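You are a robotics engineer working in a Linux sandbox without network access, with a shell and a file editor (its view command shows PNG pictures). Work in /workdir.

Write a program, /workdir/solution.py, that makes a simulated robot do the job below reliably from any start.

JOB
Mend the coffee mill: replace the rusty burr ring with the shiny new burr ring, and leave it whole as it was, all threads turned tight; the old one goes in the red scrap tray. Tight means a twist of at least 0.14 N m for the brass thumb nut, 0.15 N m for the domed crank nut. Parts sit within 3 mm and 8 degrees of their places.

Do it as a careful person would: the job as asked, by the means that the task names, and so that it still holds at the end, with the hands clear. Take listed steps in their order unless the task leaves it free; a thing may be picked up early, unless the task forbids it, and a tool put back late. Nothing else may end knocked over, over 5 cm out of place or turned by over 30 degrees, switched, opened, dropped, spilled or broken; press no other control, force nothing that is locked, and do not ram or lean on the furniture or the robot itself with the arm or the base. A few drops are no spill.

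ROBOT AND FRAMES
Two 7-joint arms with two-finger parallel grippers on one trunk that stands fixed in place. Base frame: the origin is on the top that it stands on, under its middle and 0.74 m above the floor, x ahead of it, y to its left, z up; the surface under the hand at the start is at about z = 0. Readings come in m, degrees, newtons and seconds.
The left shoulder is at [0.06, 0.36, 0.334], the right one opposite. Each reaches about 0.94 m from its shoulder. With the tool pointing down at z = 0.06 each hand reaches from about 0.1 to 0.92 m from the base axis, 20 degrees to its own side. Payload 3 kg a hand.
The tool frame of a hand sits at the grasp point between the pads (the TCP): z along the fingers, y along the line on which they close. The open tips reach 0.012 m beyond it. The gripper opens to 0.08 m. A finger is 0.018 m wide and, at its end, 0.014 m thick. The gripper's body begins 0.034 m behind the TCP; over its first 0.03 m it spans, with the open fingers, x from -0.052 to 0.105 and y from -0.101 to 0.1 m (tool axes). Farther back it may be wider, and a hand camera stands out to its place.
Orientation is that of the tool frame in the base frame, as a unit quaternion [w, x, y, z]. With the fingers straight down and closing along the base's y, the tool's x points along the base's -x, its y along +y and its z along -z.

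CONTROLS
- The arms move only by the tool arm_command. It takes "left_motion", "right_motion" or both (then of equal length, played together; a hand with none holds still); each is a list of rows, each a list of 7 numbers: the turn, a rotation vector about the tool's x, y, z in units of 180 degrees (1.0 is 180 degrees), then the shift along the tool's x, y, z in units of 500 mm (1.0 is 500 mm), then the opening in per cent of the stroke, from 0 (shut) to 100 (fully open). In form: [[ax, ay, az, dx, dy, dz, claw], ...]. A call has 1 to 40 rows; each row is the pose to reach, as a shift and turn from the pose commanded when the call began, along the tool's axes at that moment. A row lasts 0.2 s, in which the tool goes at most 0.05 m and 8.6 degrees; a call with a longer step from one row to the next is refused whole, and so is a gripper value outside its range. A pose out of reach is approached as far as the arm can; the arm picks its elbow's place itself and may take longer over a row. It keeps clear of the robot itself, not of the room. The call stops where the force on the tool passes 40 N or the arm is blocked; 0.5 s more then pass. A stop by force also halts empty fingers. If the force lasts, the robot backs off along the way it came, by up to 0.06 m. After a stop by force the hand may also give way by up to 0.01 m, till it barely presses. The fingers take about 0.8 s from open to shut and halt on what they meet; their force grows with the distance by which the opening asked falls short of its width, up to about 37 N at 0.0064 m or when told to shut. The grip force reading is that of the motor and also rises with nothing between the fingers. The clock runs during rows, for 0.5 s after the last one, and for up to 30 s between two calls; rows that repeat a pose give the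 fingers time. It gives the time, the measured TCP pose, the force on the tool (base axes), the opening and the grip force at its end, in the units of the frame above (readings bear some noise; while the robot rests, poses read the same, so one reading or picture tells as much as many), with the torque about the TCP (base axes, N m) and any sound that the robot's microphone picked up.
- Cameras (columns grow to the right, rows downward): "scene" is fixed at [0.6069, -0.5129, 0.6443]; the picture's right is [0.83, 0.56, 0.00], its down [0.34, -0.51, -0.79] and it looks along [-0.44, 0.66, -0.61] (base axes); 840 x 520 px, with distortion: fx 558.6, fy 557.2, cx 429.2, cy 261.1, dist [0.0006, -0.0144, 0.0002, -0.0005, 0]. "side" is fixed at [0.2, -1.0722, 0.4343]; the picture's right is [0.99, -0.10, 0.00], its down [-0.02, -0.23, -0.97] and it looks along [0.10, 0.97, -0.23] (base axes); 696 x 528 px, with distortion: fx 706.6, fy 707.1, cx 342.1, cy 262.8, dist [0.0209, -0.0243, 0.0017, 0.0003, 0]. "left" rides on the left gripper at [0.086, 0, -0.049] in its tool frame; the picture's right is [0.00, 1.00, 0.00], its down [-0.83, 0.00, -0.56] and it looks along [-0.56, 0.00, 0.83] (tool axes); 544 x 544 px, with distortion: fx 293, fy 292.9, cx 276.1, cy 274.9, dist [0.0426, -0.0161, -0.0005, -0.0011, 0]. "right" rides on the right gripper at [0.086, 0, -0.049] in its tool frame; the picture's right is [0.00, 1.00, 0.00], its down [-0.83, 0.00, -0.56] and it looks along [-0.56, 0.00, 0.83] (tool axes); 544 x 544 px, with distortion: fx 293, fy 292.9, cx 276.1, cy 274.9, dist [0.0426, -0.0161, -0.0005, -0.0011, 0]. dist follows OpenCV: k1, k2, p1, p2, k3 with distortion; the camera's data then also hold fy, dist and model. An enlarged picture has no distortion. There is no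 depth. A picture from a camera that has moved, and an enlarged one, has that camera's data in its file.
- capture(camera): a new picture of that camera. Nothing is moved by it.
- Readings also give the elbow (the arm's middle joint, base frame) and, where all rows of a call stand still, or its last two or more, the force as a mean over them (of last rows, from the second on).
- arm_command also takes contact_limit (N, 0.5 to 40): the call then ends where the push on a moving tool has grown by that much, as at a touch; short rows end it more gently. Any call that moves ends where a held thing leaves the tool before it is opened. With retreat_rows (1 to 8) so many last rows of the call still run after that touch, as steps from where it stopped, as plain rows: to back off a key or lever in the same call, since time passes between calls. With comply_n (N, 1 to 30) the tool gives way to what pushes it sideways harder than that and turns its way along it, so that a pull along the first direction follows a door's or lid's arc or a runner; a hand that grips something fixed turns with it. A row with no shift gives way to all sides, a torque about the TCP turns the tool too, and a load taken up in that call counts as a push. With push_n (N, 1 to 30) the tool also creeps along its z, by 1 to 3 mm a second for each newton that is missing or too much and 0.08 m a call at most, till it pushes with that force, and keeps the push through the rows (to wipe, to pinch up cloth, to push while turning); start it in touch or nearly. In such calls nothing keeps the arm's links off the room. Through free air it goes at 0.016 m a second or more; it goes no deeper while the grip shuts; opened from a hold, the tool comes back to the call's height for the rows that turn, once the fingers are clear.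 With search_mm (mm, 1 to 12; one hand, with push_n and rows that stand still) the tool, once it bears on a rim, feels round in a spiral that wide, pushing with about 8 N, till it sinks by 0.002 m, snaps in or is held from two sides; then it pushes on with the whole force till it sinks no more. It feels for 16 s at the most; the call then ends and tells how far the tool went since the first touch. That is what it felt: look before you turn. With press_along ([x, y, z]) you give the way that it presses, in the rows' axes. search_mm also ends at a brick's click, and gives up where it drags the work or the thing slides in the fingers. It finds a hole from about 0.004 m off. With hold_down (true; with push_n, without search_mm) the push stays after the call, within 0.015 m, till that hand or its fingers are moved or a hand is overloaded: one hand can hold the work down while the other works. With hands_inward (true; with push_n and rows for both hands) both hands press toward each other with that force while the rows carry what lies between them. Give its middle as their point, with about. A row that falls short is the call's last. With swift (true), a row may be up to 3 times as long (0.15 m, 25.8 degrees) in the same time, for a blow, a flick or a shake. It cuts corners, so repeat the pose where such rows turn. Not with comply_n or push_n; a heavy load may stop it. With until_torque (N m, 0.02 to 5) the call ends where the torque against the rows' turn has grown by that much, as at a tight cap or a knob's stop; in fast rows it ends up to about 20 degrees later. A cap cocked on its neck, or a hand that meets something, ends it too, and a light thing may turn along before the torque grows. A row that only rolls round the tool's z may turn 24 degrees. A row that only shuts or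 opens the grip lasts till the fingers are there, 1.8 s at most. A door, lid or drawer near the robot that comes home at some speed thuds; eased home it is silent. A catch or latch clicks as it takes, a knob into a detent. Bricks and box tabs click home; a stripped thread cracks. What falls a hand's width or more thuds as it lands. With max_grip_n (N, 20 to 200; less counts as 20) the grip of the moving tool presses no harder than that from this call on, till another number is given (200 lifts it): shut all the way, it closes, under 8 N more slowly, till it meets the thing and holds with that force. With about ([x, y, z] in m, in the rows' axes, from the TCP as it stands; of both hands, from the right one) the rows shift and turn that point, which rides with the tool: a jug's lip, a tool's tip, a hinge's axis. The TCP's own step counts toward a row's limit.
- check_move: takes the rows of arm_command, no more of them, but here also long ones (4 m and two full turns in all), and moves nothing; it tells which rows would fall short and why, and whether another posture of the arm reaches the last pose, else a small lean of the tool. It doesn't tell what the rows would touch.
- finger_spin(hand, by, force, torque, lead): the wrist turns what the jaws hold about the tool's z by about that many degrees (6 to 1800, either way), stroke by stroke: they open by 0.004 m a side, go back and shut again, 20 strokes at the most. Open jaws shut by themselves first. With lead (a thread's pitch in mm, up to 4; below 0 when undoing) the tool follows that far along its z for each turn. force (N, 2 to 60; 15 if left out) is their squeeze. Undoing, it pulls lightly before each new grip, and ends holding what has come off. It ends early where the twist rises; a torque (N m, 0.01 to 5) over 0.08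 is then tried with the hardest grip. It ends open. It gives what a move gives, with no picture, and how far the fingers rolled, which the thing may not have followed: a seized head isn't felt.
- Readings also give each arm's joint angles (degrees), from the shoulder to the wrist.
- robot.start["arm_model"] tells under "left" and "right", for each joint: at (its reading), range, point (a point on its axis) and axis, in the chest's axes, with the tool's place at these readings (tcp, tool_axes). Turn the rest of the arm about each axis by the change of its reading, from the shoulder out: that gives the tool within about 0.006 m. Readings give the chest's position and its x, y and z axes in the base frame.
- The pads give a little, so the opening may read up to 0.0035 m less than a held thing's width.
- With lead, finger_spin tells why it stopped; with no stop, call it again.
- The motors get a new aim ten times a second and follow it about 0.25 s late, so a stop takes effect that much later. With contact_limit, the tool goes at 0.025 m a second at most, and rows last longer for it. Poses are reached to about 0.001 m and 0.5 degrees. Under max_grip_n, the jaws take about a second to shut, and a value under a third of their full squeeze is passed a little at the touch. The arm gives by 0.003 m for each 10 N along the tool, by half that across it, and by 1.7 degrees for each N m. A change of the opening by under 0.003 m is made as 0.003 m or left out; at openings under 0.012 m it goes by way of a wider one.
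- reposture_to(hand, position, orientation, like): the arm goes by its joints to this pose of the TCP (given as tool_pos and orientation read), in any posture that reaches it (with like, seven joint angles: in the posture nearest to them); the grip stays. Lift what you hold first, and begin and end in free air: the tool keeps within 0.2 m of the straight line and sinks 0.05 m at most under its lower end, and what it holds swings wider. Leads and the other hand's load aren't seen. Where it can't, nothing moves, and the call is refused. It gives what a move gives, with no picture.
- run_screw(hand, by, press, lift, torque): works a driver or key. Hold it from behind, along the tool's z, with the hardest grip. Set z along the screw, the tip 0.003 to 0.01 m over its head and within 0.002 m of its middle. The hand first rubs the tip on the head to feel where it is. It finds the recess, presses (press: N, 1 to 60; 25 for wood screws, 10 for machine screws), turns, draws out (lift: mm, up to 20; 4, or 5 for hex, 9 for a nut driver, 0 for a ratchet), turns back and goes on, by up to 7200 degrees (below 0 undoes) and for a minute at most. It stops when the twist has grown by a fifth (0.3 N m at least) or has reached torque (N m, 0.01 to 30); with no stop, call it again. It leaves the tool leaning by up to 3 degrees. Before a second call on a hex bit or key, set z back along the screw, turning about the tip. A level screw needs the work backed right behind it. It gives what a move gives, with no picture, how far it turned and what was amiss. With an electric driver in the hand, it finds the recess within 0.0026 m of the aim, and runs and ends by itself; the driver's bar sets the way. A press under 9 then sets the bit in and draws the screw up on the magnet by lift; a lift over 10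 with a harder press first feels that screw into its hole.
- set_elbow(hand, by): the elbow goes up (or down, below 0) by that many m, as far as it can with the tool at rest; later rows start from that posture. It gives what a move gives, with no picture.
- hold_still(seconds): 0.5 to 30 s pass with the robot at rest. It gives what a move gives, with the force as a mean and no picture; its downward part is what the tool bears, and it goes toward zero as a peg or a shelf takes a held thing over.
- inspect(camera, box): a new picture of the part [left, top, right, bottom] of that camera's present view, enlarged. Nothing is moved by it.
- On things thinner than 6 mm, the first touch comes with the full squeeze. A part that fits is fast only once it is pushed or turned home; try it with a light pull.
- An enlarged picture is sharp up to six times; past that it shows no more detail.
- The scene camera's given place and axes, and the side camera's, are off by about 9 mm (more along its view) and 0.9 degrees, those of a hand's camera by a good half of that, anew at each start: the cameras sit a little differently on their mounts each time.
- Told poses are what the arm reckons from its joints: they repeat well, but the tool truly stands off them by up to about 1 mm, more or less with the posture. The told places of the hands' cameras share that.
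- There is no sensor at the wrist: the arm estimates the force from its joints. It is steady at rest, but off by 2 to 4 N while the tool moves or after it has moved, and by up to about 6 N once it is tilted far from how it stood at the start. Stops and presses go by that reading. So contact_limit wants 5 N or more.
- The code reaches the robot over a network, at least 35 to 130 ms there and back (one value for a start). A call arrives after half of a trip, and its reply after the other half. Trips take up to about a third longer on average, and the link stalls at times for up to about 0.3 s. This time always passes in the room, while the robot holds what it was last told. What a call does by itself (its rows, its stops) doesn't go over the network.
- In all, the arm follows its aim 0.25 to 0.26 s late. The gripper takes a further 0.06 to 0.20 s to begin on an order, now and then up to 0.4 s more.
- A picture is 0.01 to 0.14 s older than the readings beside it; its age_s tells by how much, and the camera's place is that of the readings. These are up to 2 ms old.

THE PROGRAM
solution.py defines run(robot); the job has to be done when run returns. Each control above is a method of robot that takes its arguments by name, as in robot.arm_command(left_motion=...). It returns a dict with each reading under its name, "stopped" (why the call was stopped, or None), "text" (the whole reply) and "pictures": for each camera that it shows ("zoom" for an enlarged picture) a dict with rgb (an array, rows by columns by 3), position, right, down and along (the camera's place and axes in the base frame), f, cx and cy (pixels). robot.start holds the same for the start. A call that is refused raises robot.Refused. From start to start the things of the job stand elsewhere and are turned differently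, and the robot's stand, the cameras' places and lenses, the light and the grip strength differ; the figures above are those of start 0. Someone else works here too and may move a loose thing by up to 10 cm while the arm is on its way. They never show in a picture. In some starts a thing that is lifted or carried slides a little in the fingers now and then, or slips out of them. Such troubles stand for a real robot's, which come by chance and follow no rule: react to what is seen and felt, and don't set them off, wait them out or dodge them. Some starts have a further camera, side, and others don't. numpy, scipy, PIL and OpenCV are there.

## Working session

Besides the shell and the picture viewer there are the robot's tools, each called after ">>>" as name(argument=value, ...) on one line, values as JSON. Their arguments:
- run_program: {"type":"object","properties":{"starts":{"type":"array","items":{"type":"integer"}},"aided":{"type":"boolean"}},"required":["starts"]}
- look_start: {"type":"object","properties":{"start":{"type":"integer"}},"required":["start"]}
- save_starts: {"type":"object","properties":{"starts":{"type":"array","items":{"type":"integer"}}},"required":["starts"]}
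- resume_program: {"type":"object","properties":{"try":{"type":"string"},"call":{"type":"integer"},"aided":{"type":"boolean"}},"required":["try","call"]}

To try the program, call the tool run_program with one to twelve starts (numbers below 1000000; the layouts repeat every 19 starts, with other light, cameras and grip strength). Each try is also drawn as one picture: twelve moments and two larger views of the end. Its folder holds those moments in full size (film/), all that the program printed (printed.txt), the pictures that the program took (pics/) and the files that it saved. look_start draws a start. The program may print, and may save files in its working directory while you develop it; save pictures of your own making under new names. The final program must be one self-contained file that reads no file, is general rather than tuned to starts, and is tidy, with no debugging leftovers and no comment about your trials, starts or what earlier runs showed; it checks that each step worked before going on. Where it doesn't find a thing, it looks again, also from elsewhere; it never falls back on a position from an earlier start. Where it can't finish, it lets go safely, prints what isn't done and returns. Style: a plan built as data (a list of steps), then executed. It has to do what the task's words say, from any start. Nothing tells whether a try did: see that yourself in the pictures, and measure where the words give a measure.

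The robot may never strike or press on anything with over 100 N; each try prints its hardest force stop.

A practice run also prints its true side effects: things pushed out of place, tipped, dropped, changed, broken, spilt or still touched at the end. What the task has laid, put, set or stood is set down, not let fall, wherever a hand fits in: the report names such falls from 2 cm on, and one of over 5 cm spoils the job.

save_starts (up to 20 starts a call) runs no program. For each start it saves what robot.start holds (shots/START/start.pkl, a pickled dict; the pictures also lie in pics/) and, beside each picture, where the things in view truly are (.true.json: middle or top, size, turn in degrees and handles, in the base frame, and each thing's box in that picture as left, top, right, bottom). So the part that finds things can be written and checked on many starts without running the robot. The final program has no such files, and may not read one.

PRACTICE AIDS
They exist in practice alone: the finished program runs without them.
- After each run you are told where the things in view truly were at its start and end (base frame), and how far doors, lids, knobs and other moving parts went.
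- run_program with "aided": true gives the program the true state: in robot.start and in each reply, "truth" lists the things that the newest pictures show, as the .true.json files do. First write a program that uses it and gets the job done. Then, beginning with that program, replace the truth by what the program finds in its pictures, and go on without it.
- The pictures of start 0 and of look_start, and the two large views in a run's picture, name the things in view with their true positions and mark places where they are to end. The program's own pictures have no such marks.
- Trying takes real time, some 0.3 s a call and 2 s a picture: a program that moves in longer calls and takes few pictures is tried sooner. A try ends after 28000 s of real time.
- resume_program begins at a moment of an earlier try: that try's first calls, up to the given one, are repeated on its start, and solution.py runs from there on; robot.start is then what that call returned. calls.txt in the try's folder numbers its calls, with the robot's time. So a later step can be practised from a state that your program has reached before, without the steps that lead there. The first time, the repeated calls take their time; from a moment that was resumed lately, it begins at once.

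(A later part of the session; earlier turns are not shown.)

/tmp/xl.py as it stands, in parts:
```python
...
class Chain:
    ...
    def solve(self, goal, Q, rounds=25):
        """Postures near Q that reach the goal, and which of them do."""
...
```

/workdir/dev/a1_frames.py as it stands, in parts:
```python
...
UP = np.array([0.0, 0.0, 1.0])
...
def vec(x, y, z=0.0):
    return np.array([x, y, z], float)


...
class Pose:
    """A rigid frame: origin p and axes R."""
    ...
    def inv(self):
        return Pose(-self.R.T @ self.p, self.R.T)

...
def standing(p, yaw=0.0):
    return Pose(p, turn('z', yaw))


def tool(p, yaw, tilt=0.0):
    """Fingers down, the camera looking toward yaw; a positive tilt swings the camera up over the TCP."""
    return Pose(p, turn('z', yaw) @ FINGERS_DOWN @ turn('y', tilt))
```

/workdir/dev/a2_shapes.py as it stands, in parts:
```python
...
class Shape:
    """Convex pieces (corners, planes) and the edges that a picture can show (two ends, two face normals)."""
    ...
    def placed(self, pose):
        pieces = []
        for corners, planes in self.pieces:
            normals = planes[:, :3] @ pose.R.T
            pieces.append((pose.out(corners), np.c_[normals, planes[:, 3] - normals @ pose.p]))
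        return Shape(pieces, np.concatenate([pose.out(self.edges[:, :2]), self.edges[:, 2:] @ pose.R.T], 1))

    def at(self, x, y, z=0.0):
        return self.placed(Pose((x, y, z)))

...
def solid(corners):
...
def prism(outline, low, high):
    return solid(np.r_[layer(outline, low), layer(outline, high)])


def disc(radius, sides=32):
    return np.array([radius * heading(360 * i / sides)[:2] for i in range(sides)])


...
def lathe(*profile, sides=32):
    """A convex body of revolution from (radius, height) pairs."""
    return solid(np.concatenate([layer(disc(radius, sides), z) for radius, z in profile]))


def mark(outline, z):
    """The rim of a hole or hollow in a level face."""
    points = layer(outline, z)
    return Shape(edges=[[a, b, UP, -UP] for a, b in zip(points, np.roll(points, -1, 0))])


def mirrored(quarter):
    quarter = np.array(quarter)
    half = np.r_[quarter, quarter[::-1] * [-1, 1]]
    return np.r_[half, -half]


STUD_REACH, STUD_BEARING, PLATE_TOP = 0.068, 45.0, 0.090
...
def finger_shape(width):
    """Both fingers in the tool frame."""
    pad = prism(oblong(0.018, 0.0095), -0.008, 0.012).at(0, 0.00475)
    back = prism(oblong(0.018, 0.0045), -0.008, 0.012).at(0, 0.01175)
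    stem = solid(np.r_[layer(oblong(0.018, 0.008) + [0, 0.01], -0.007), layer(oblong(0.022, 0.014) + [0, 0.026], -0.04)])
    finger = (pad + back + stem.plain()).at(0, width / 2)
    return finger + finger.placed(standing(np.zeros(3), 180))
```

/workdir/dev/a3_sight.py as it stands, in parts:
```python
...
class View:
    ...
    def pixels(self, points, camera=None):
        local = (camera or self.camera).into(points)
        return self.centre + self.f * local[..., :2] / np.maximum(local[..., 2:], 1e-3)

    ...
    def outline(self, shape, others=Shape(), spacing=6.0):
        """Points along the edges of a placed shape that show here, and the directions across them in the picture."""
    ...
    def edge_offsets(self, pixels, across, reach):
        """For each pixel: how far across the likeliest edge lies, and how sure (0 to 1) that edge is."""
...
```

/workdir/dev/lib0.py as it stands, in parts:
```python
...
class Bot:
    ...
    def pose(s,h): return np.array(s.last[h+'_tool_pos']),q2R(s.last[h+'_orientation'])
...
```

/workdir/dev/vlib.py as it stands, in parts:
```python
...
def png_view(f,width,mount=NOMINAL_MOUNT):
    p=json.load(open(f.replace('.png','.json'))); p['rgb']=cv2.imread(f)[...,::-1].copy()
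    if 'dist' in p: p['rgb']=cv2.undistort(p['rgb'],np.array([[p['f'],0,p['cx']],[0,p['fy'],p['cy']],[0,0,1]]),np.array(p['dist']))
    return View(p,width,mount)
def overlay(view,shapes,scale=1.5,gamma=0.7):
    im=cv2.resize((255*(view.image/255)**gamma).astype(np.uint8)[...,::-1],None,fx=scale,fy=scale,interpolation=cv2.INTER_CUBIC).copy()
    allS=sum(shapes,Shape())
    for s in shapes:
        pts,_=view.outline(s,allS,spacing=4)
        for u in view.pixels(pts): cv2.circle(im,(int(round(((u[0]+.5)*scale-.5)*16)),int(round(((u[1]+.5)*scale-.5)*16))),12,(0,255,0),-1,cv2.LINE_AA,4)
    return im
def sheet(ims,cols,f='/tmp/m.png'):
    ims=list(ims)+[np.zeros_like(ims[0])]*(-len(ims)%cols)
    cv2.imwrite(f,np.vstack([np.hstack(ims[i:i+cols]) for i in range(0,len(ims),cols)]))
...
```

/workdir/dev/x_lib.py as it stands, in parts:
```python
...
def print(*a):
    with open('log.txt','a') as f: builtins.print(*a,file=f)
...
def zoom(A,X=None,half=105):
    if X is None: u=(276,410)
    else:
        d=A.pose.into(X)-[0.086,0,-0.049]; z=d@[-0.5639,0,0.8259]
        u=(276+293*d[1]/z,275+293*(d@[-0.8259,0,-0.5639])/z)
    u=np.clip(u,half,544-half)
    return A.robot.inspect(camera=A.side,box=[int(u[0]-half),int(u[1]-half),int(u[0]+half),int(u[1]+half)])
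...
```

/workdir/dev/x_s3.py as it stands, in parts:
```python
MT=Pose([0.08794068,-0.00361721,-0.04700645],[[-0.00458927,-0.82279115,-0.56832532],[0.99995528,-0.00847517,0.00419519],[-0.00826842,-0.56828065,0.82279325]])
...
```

View /tmp/m.png

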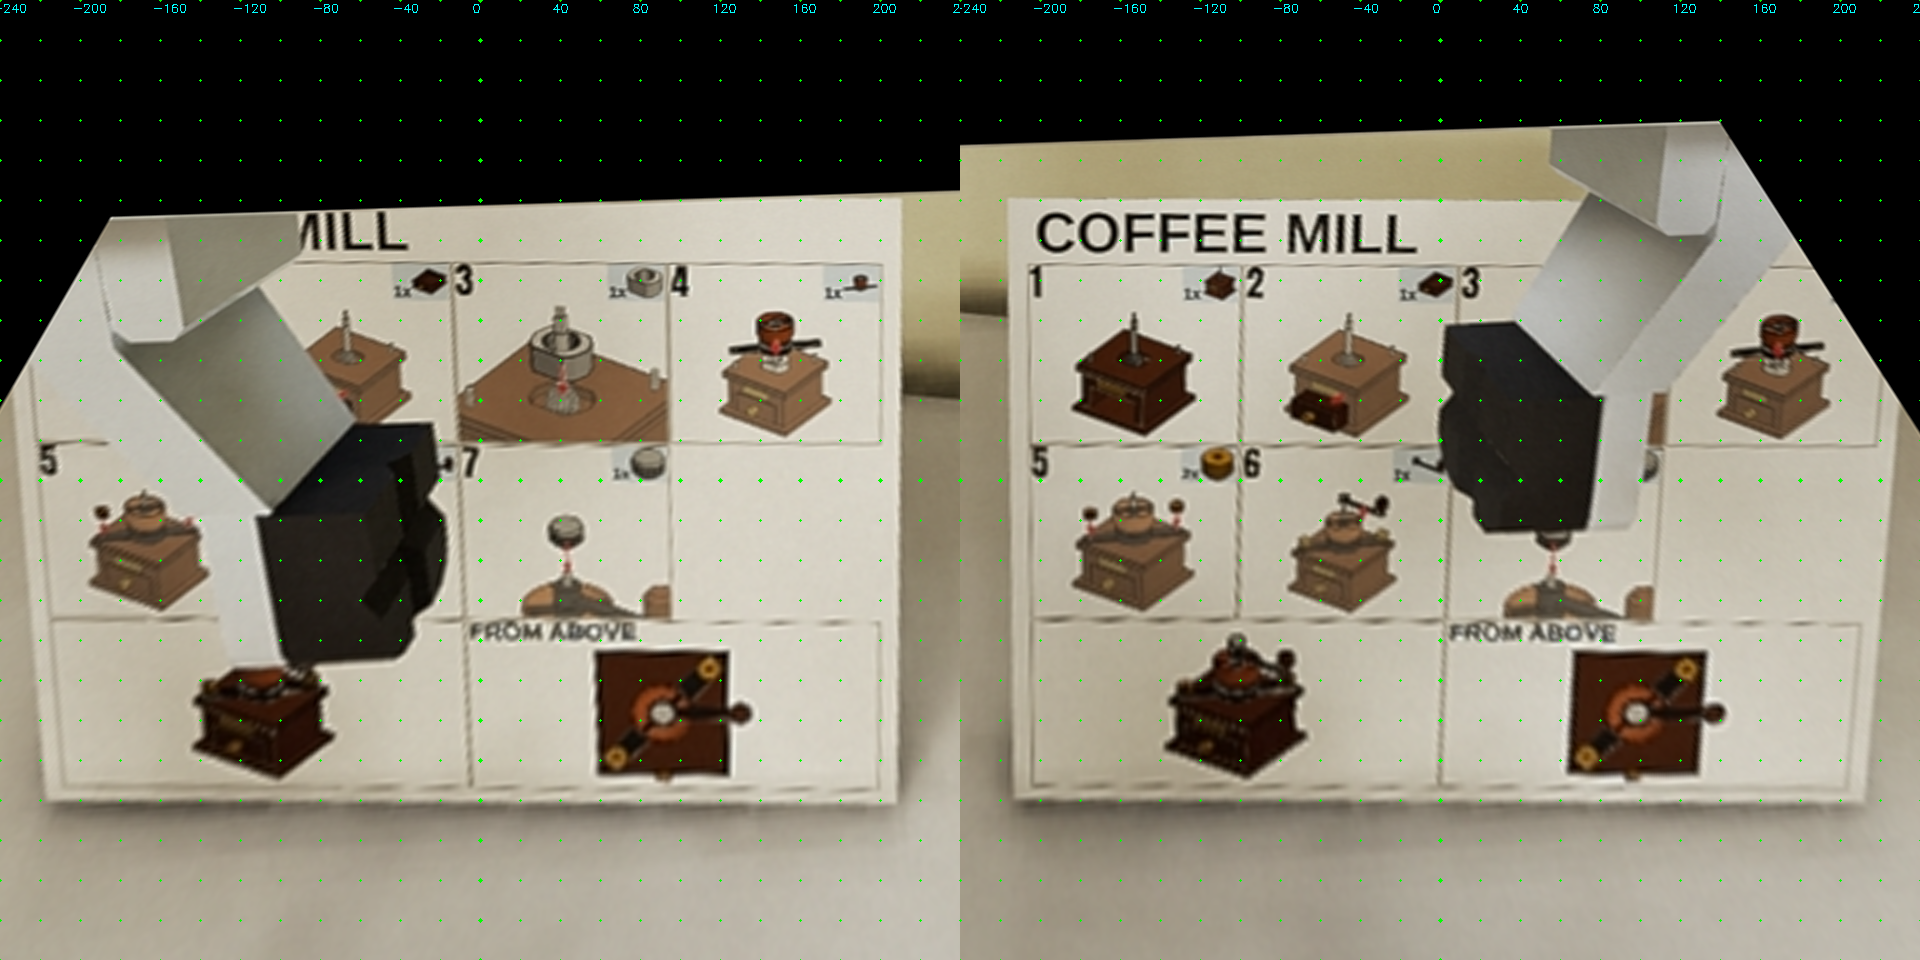

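```bash
cd /workdir; ls runs/024_start3/pics/*.png | xargs -n1 basename | tr '\n' ' '; cat > /tmp/o1.py <<'E'
exec(open('/workdir/dev/vlib.py').read())
mp,mR,_,_=pickle.load(open('/tmp/m3.pkl','rb')); MT=Pose(mp,mR)
Z24=sorted(glob.glob('/workdir/runs/024_start3/pics/*zoom.png')); Z20=sorted(glob.glob('/workdir/runs/020_start3/pics/*zoom.png'))
def inhand(v,x,z,yaw=0): return v.tool@tool((-x,0,z),yaw).inv()
items=[]
def add(f,w,shape,pose):
    v=png_view(f,w,MT); P=pose(v) if callable(pose) else pose; items.append((v,shape,P,w))
add(Z24[7],0.04,'DOME_NUT',standing(vec(0.3220,-0.0800)))
add(Z24[10],0.023,'DOME_NUT',lambda v:inhand(v,-0.0043,0.0133))
add(Z24[2],0.035,'CRANK',standing(vec(0.1697,0.0017),-50.7))
add(Z24[4],0.0193,'CRANK',lambda v:inhand(v,0,0.0145,180))
add(Z20[0],0.08,'HOPPER',standing(vec(0.4499,-0.3309),-140.4))
add(Z20[2],0.0638,'HOPPER',lambda v:inhand(v,0,0.055,180))
add(Z20[5],0.04,'THUMB_NUT',standing(vec(0.3107,-0.1895)))
add(Z20[6],0.0209,'THUMB_NUT',lambda v:inhand(v,0,0.0191))
ims=[overlay(v,[eval(s).placed(P),finger_shape(w).placed(v.tool)],1.2,0.6) for v,s,P,w in items]
v=png_view('/workdir/runs/019_start3/pics/227_right.png',0.08,MT); ims.append(overlay(v,[finger_shape(0.08).placed(v.tool)+Shape(edges=solid(finger_shape(0.08).pieces[2][0]).placed(v.tool).edges)],1.2))
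sheet(ims,3)
E
python3 /tmp/o1.py
```

```text
404_zoom.png 406_zoom.png 414_zoom.png 417_zoom.png 422_zoom.png 432_zoom.png 435_zoom.png 443_zoom.png 446_zoom.png 451_zoom.png 455_zoom.png 
```

View /tmp/m.png

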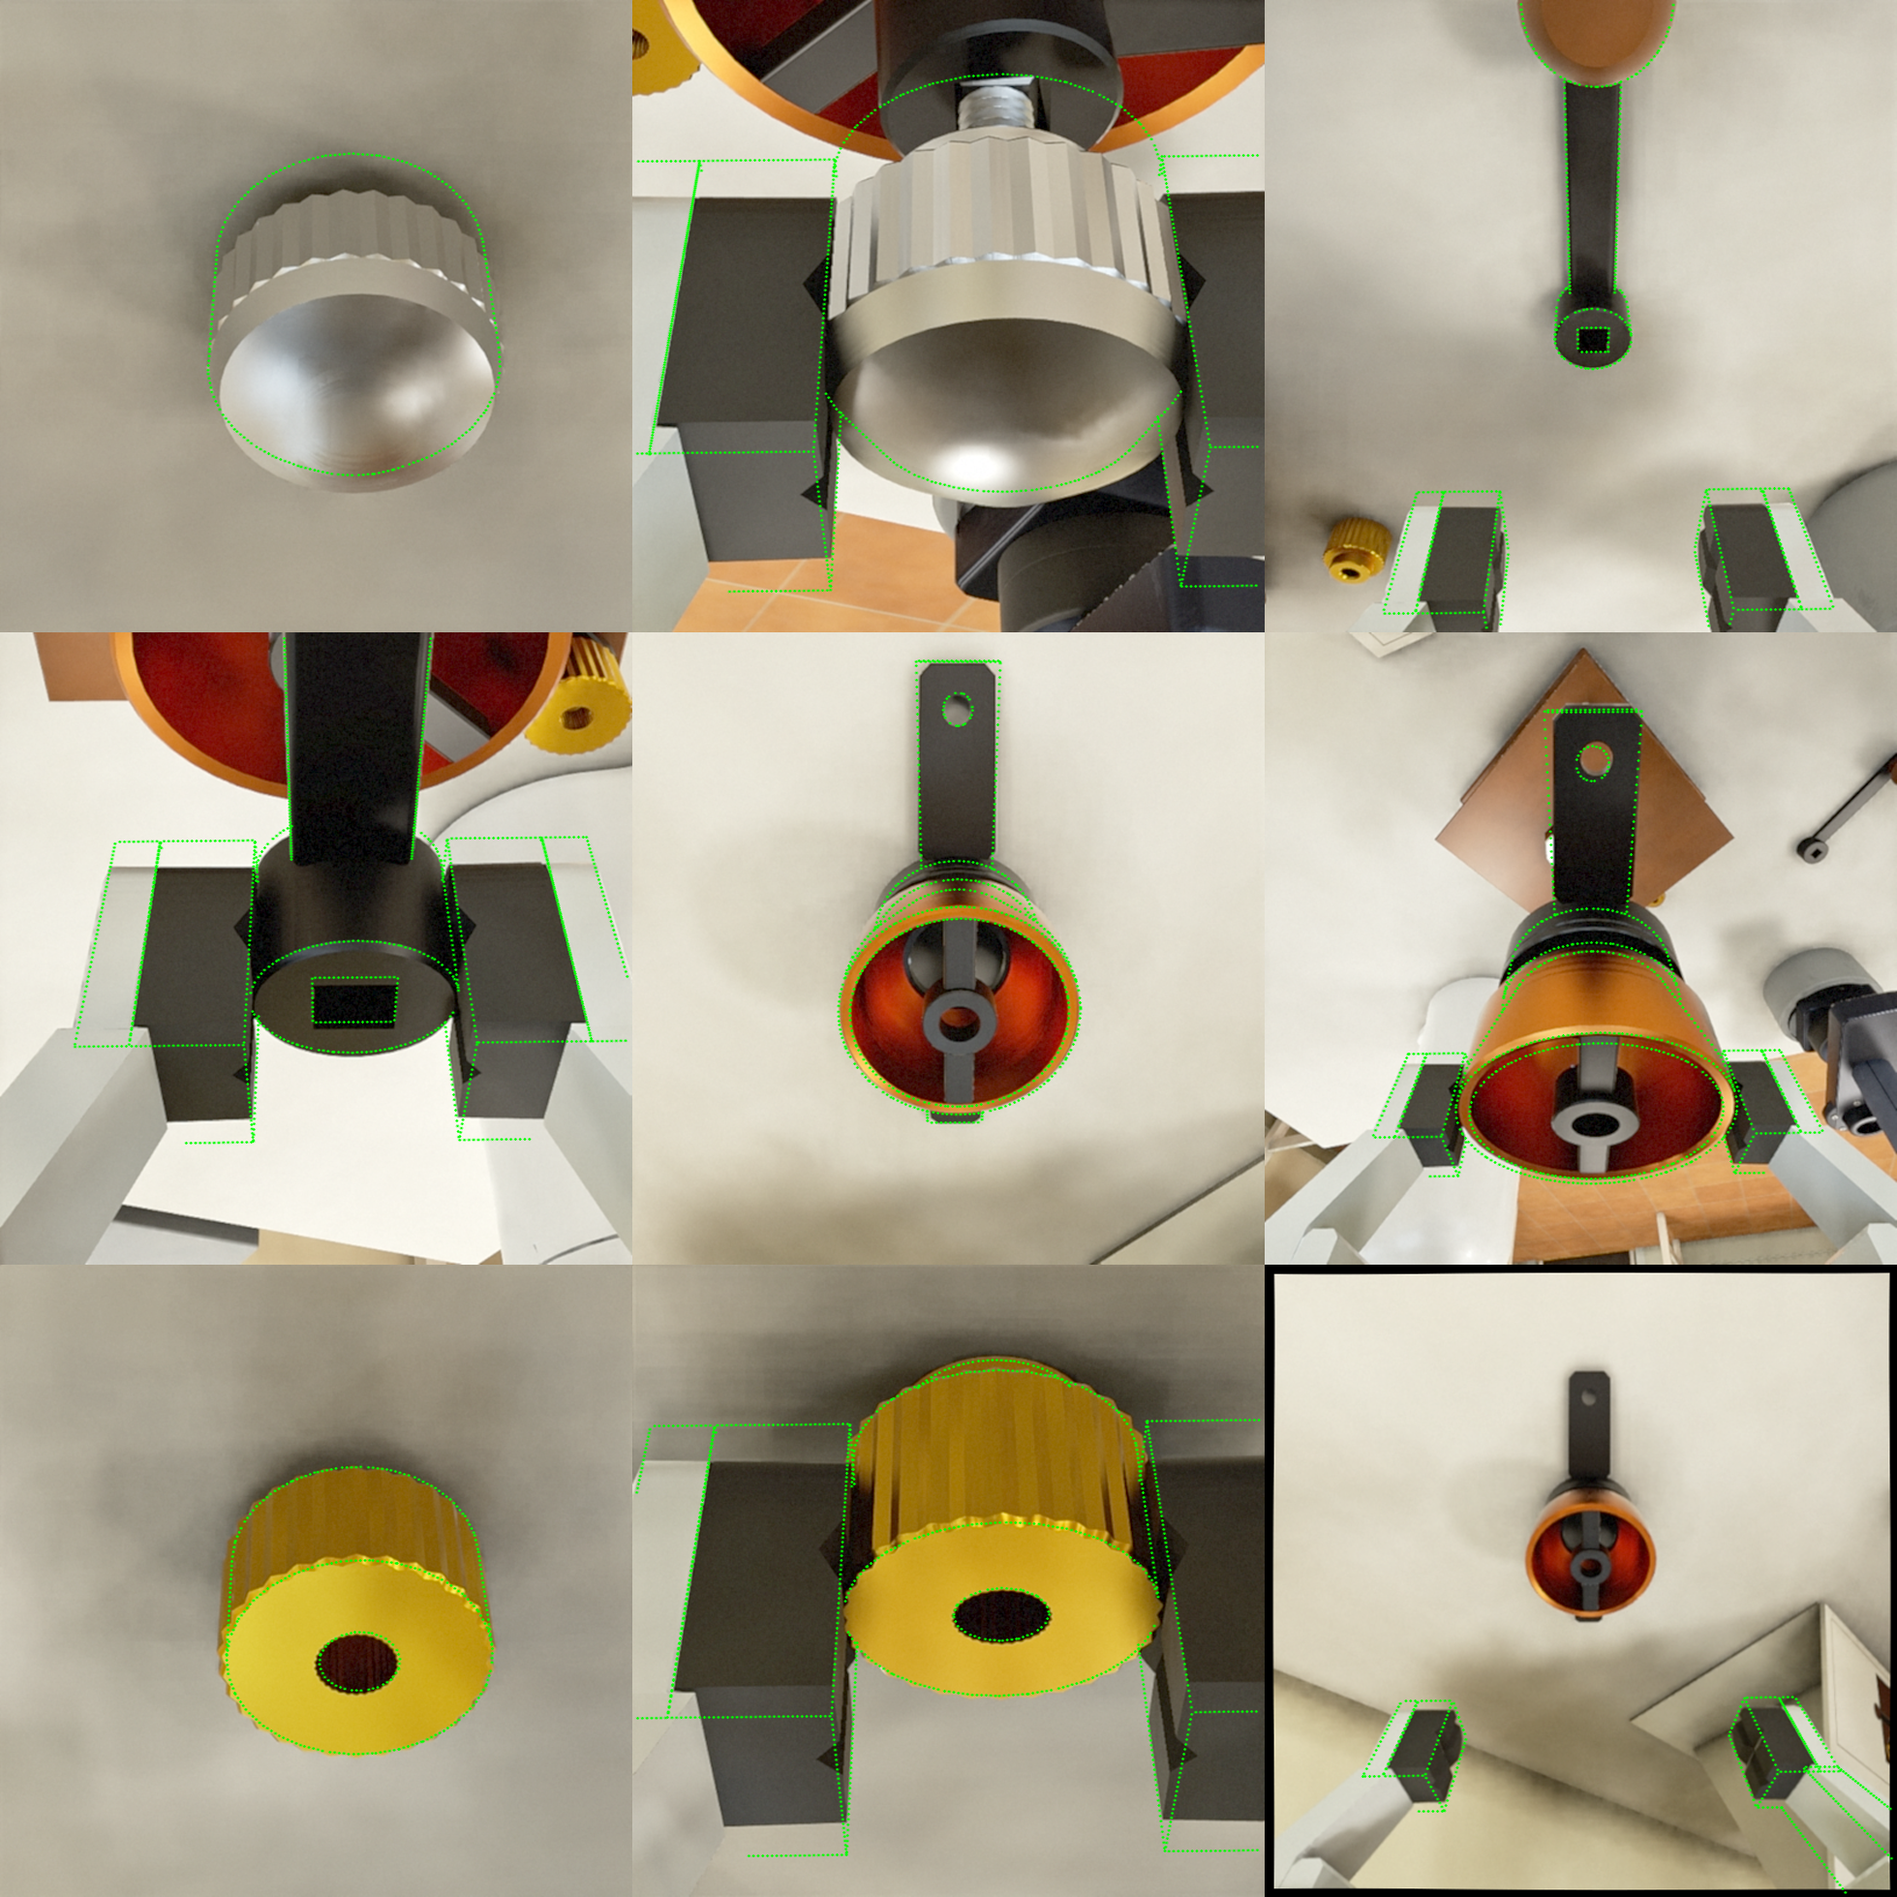

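```bash
cd /workdir; cat > /tmp/o2.py <<'E'
exec(open('/tmp/o1.py').read().split("add(Z24[7]")[0])
def fitp(make,p0,items,reach=(14,8,5,4,3),free=None):
    p=np.array(p0,float)
    for span in reach:
        A=[];b=[];W=[]
        for v,P in items:
            s=make(p).placed(P); pts,ac=v.outline(s); px=v.pixels(pts); off,sure=v.edge_offsets(px,ac,span); cols=[]
            for i in range(len(p)):
                q=p.copy(); q[i]+=1e-4; p2,_=v.outline(make(q).placed(P),spacing=0.5); u=v.pixels(p2)
                from scipy.spatial import cKDTree
                j=cKDTree(p2).query(pts)[1]; cols.append(np.clip(((u[j]-px)*ac).sum(1),-3,3)/1e-4)
            A.append(np.array(cols).T);b.append(off);W.append(sure/(1+(off/(0.4*span))**2))
        A=np.concatenate(A);b=np.concatenate(b);W=np.concatenate(W)
        p+=np.linalg.solve((A.T*W)@A+np.eye(len(p))/0.001**2,(A.T*W)@b)
    print((p*1000).round(2),'res',np.sqrt((W*b*b).sum()/W.sum()).round(2),W.mean().round(2)); return p
def dome(p): return lathe((p[0],0),(p[0],0.006))+lathe((p[1],p[2]),(p[1],p[3]))+lathe((p[4],p[3]-0.001),(p[4],p[5]),(0.004,0.019))+mark(disc(p[4]),p[5])
it=[(png_view(Z24[7],0.04,MT),standing(vec(0.3220,-0.0800)))]
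for k in (8,9,10):
    v=png_view(Z24[k],0.023,MT); it.append((v,inhand(v,-0.0043,0.0133)))
for v,_ in it: v.fingers=v.fingers.placed(Pose(0.003*UP))
p=fitp(dome,[0.0085,0.0117,0.005,0.014,0.0113,0.0175],it)
ims=[overlay(v,[dome(p).placed(P)],1.0,0.6) for v,P in it]
def hop(p): return (prism(mirrored([(p[0],p[1]-0.002),(p[0]-0.002,p[1])]),0,0.005)+lathe((p[2],0.004),(p[2],p[3]))+lathe((p[4],0.022),(p[5],0.04),(p[6],0.056),sides=48)+mark(disc(p[7],48),0.056)+
   mark(disc(p[8],16),0.005).at(STUD_REACH,0)+mark(disc(p[8],16),0.005).at(-STUD_REACH,0)+mark(disc(p[9]),p[10]))
it=[]
for f,w,P in ((Z20[0],0.08,standing(vec(0.4499,-0.3309),-140.4)),(Z20[1],0.0638,standing(vec(0.4499,-0.3309),-140.4)),(Z20[4],0.08,standing(vec(0.2745,0.1712,0.09),-19)),(Z24[0],0.03,standing(vec(0.2736,0.1712,0.09),-19.4)),(Z24[1],0.03,standing(vec(0.2736,0.1712,0.09),-19.4))):
    it.append((png_view(f,w,MT),P))
p=fitp(hop,[0.079,0.0103,0.029,0.014,0.027,0.031,0.032,0.029,0.004,0.0095,0.056],it,(8,6,4,3,3))
ims+=[overlay(v,[hop(p).placed(P)],1.0,0.6) for v,P in it]
sheet(ims,3)
E
python3 /tmp/o2.py
```

```text
[ 8.15 12.03  5.2  13.87 11.05 17.03] res 0.84 0.52
[78.78 10.88 29.42 16.02 28.15 31.   31.7  28.89  3.54  9.97 56.73] res 1.17 0.39
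```

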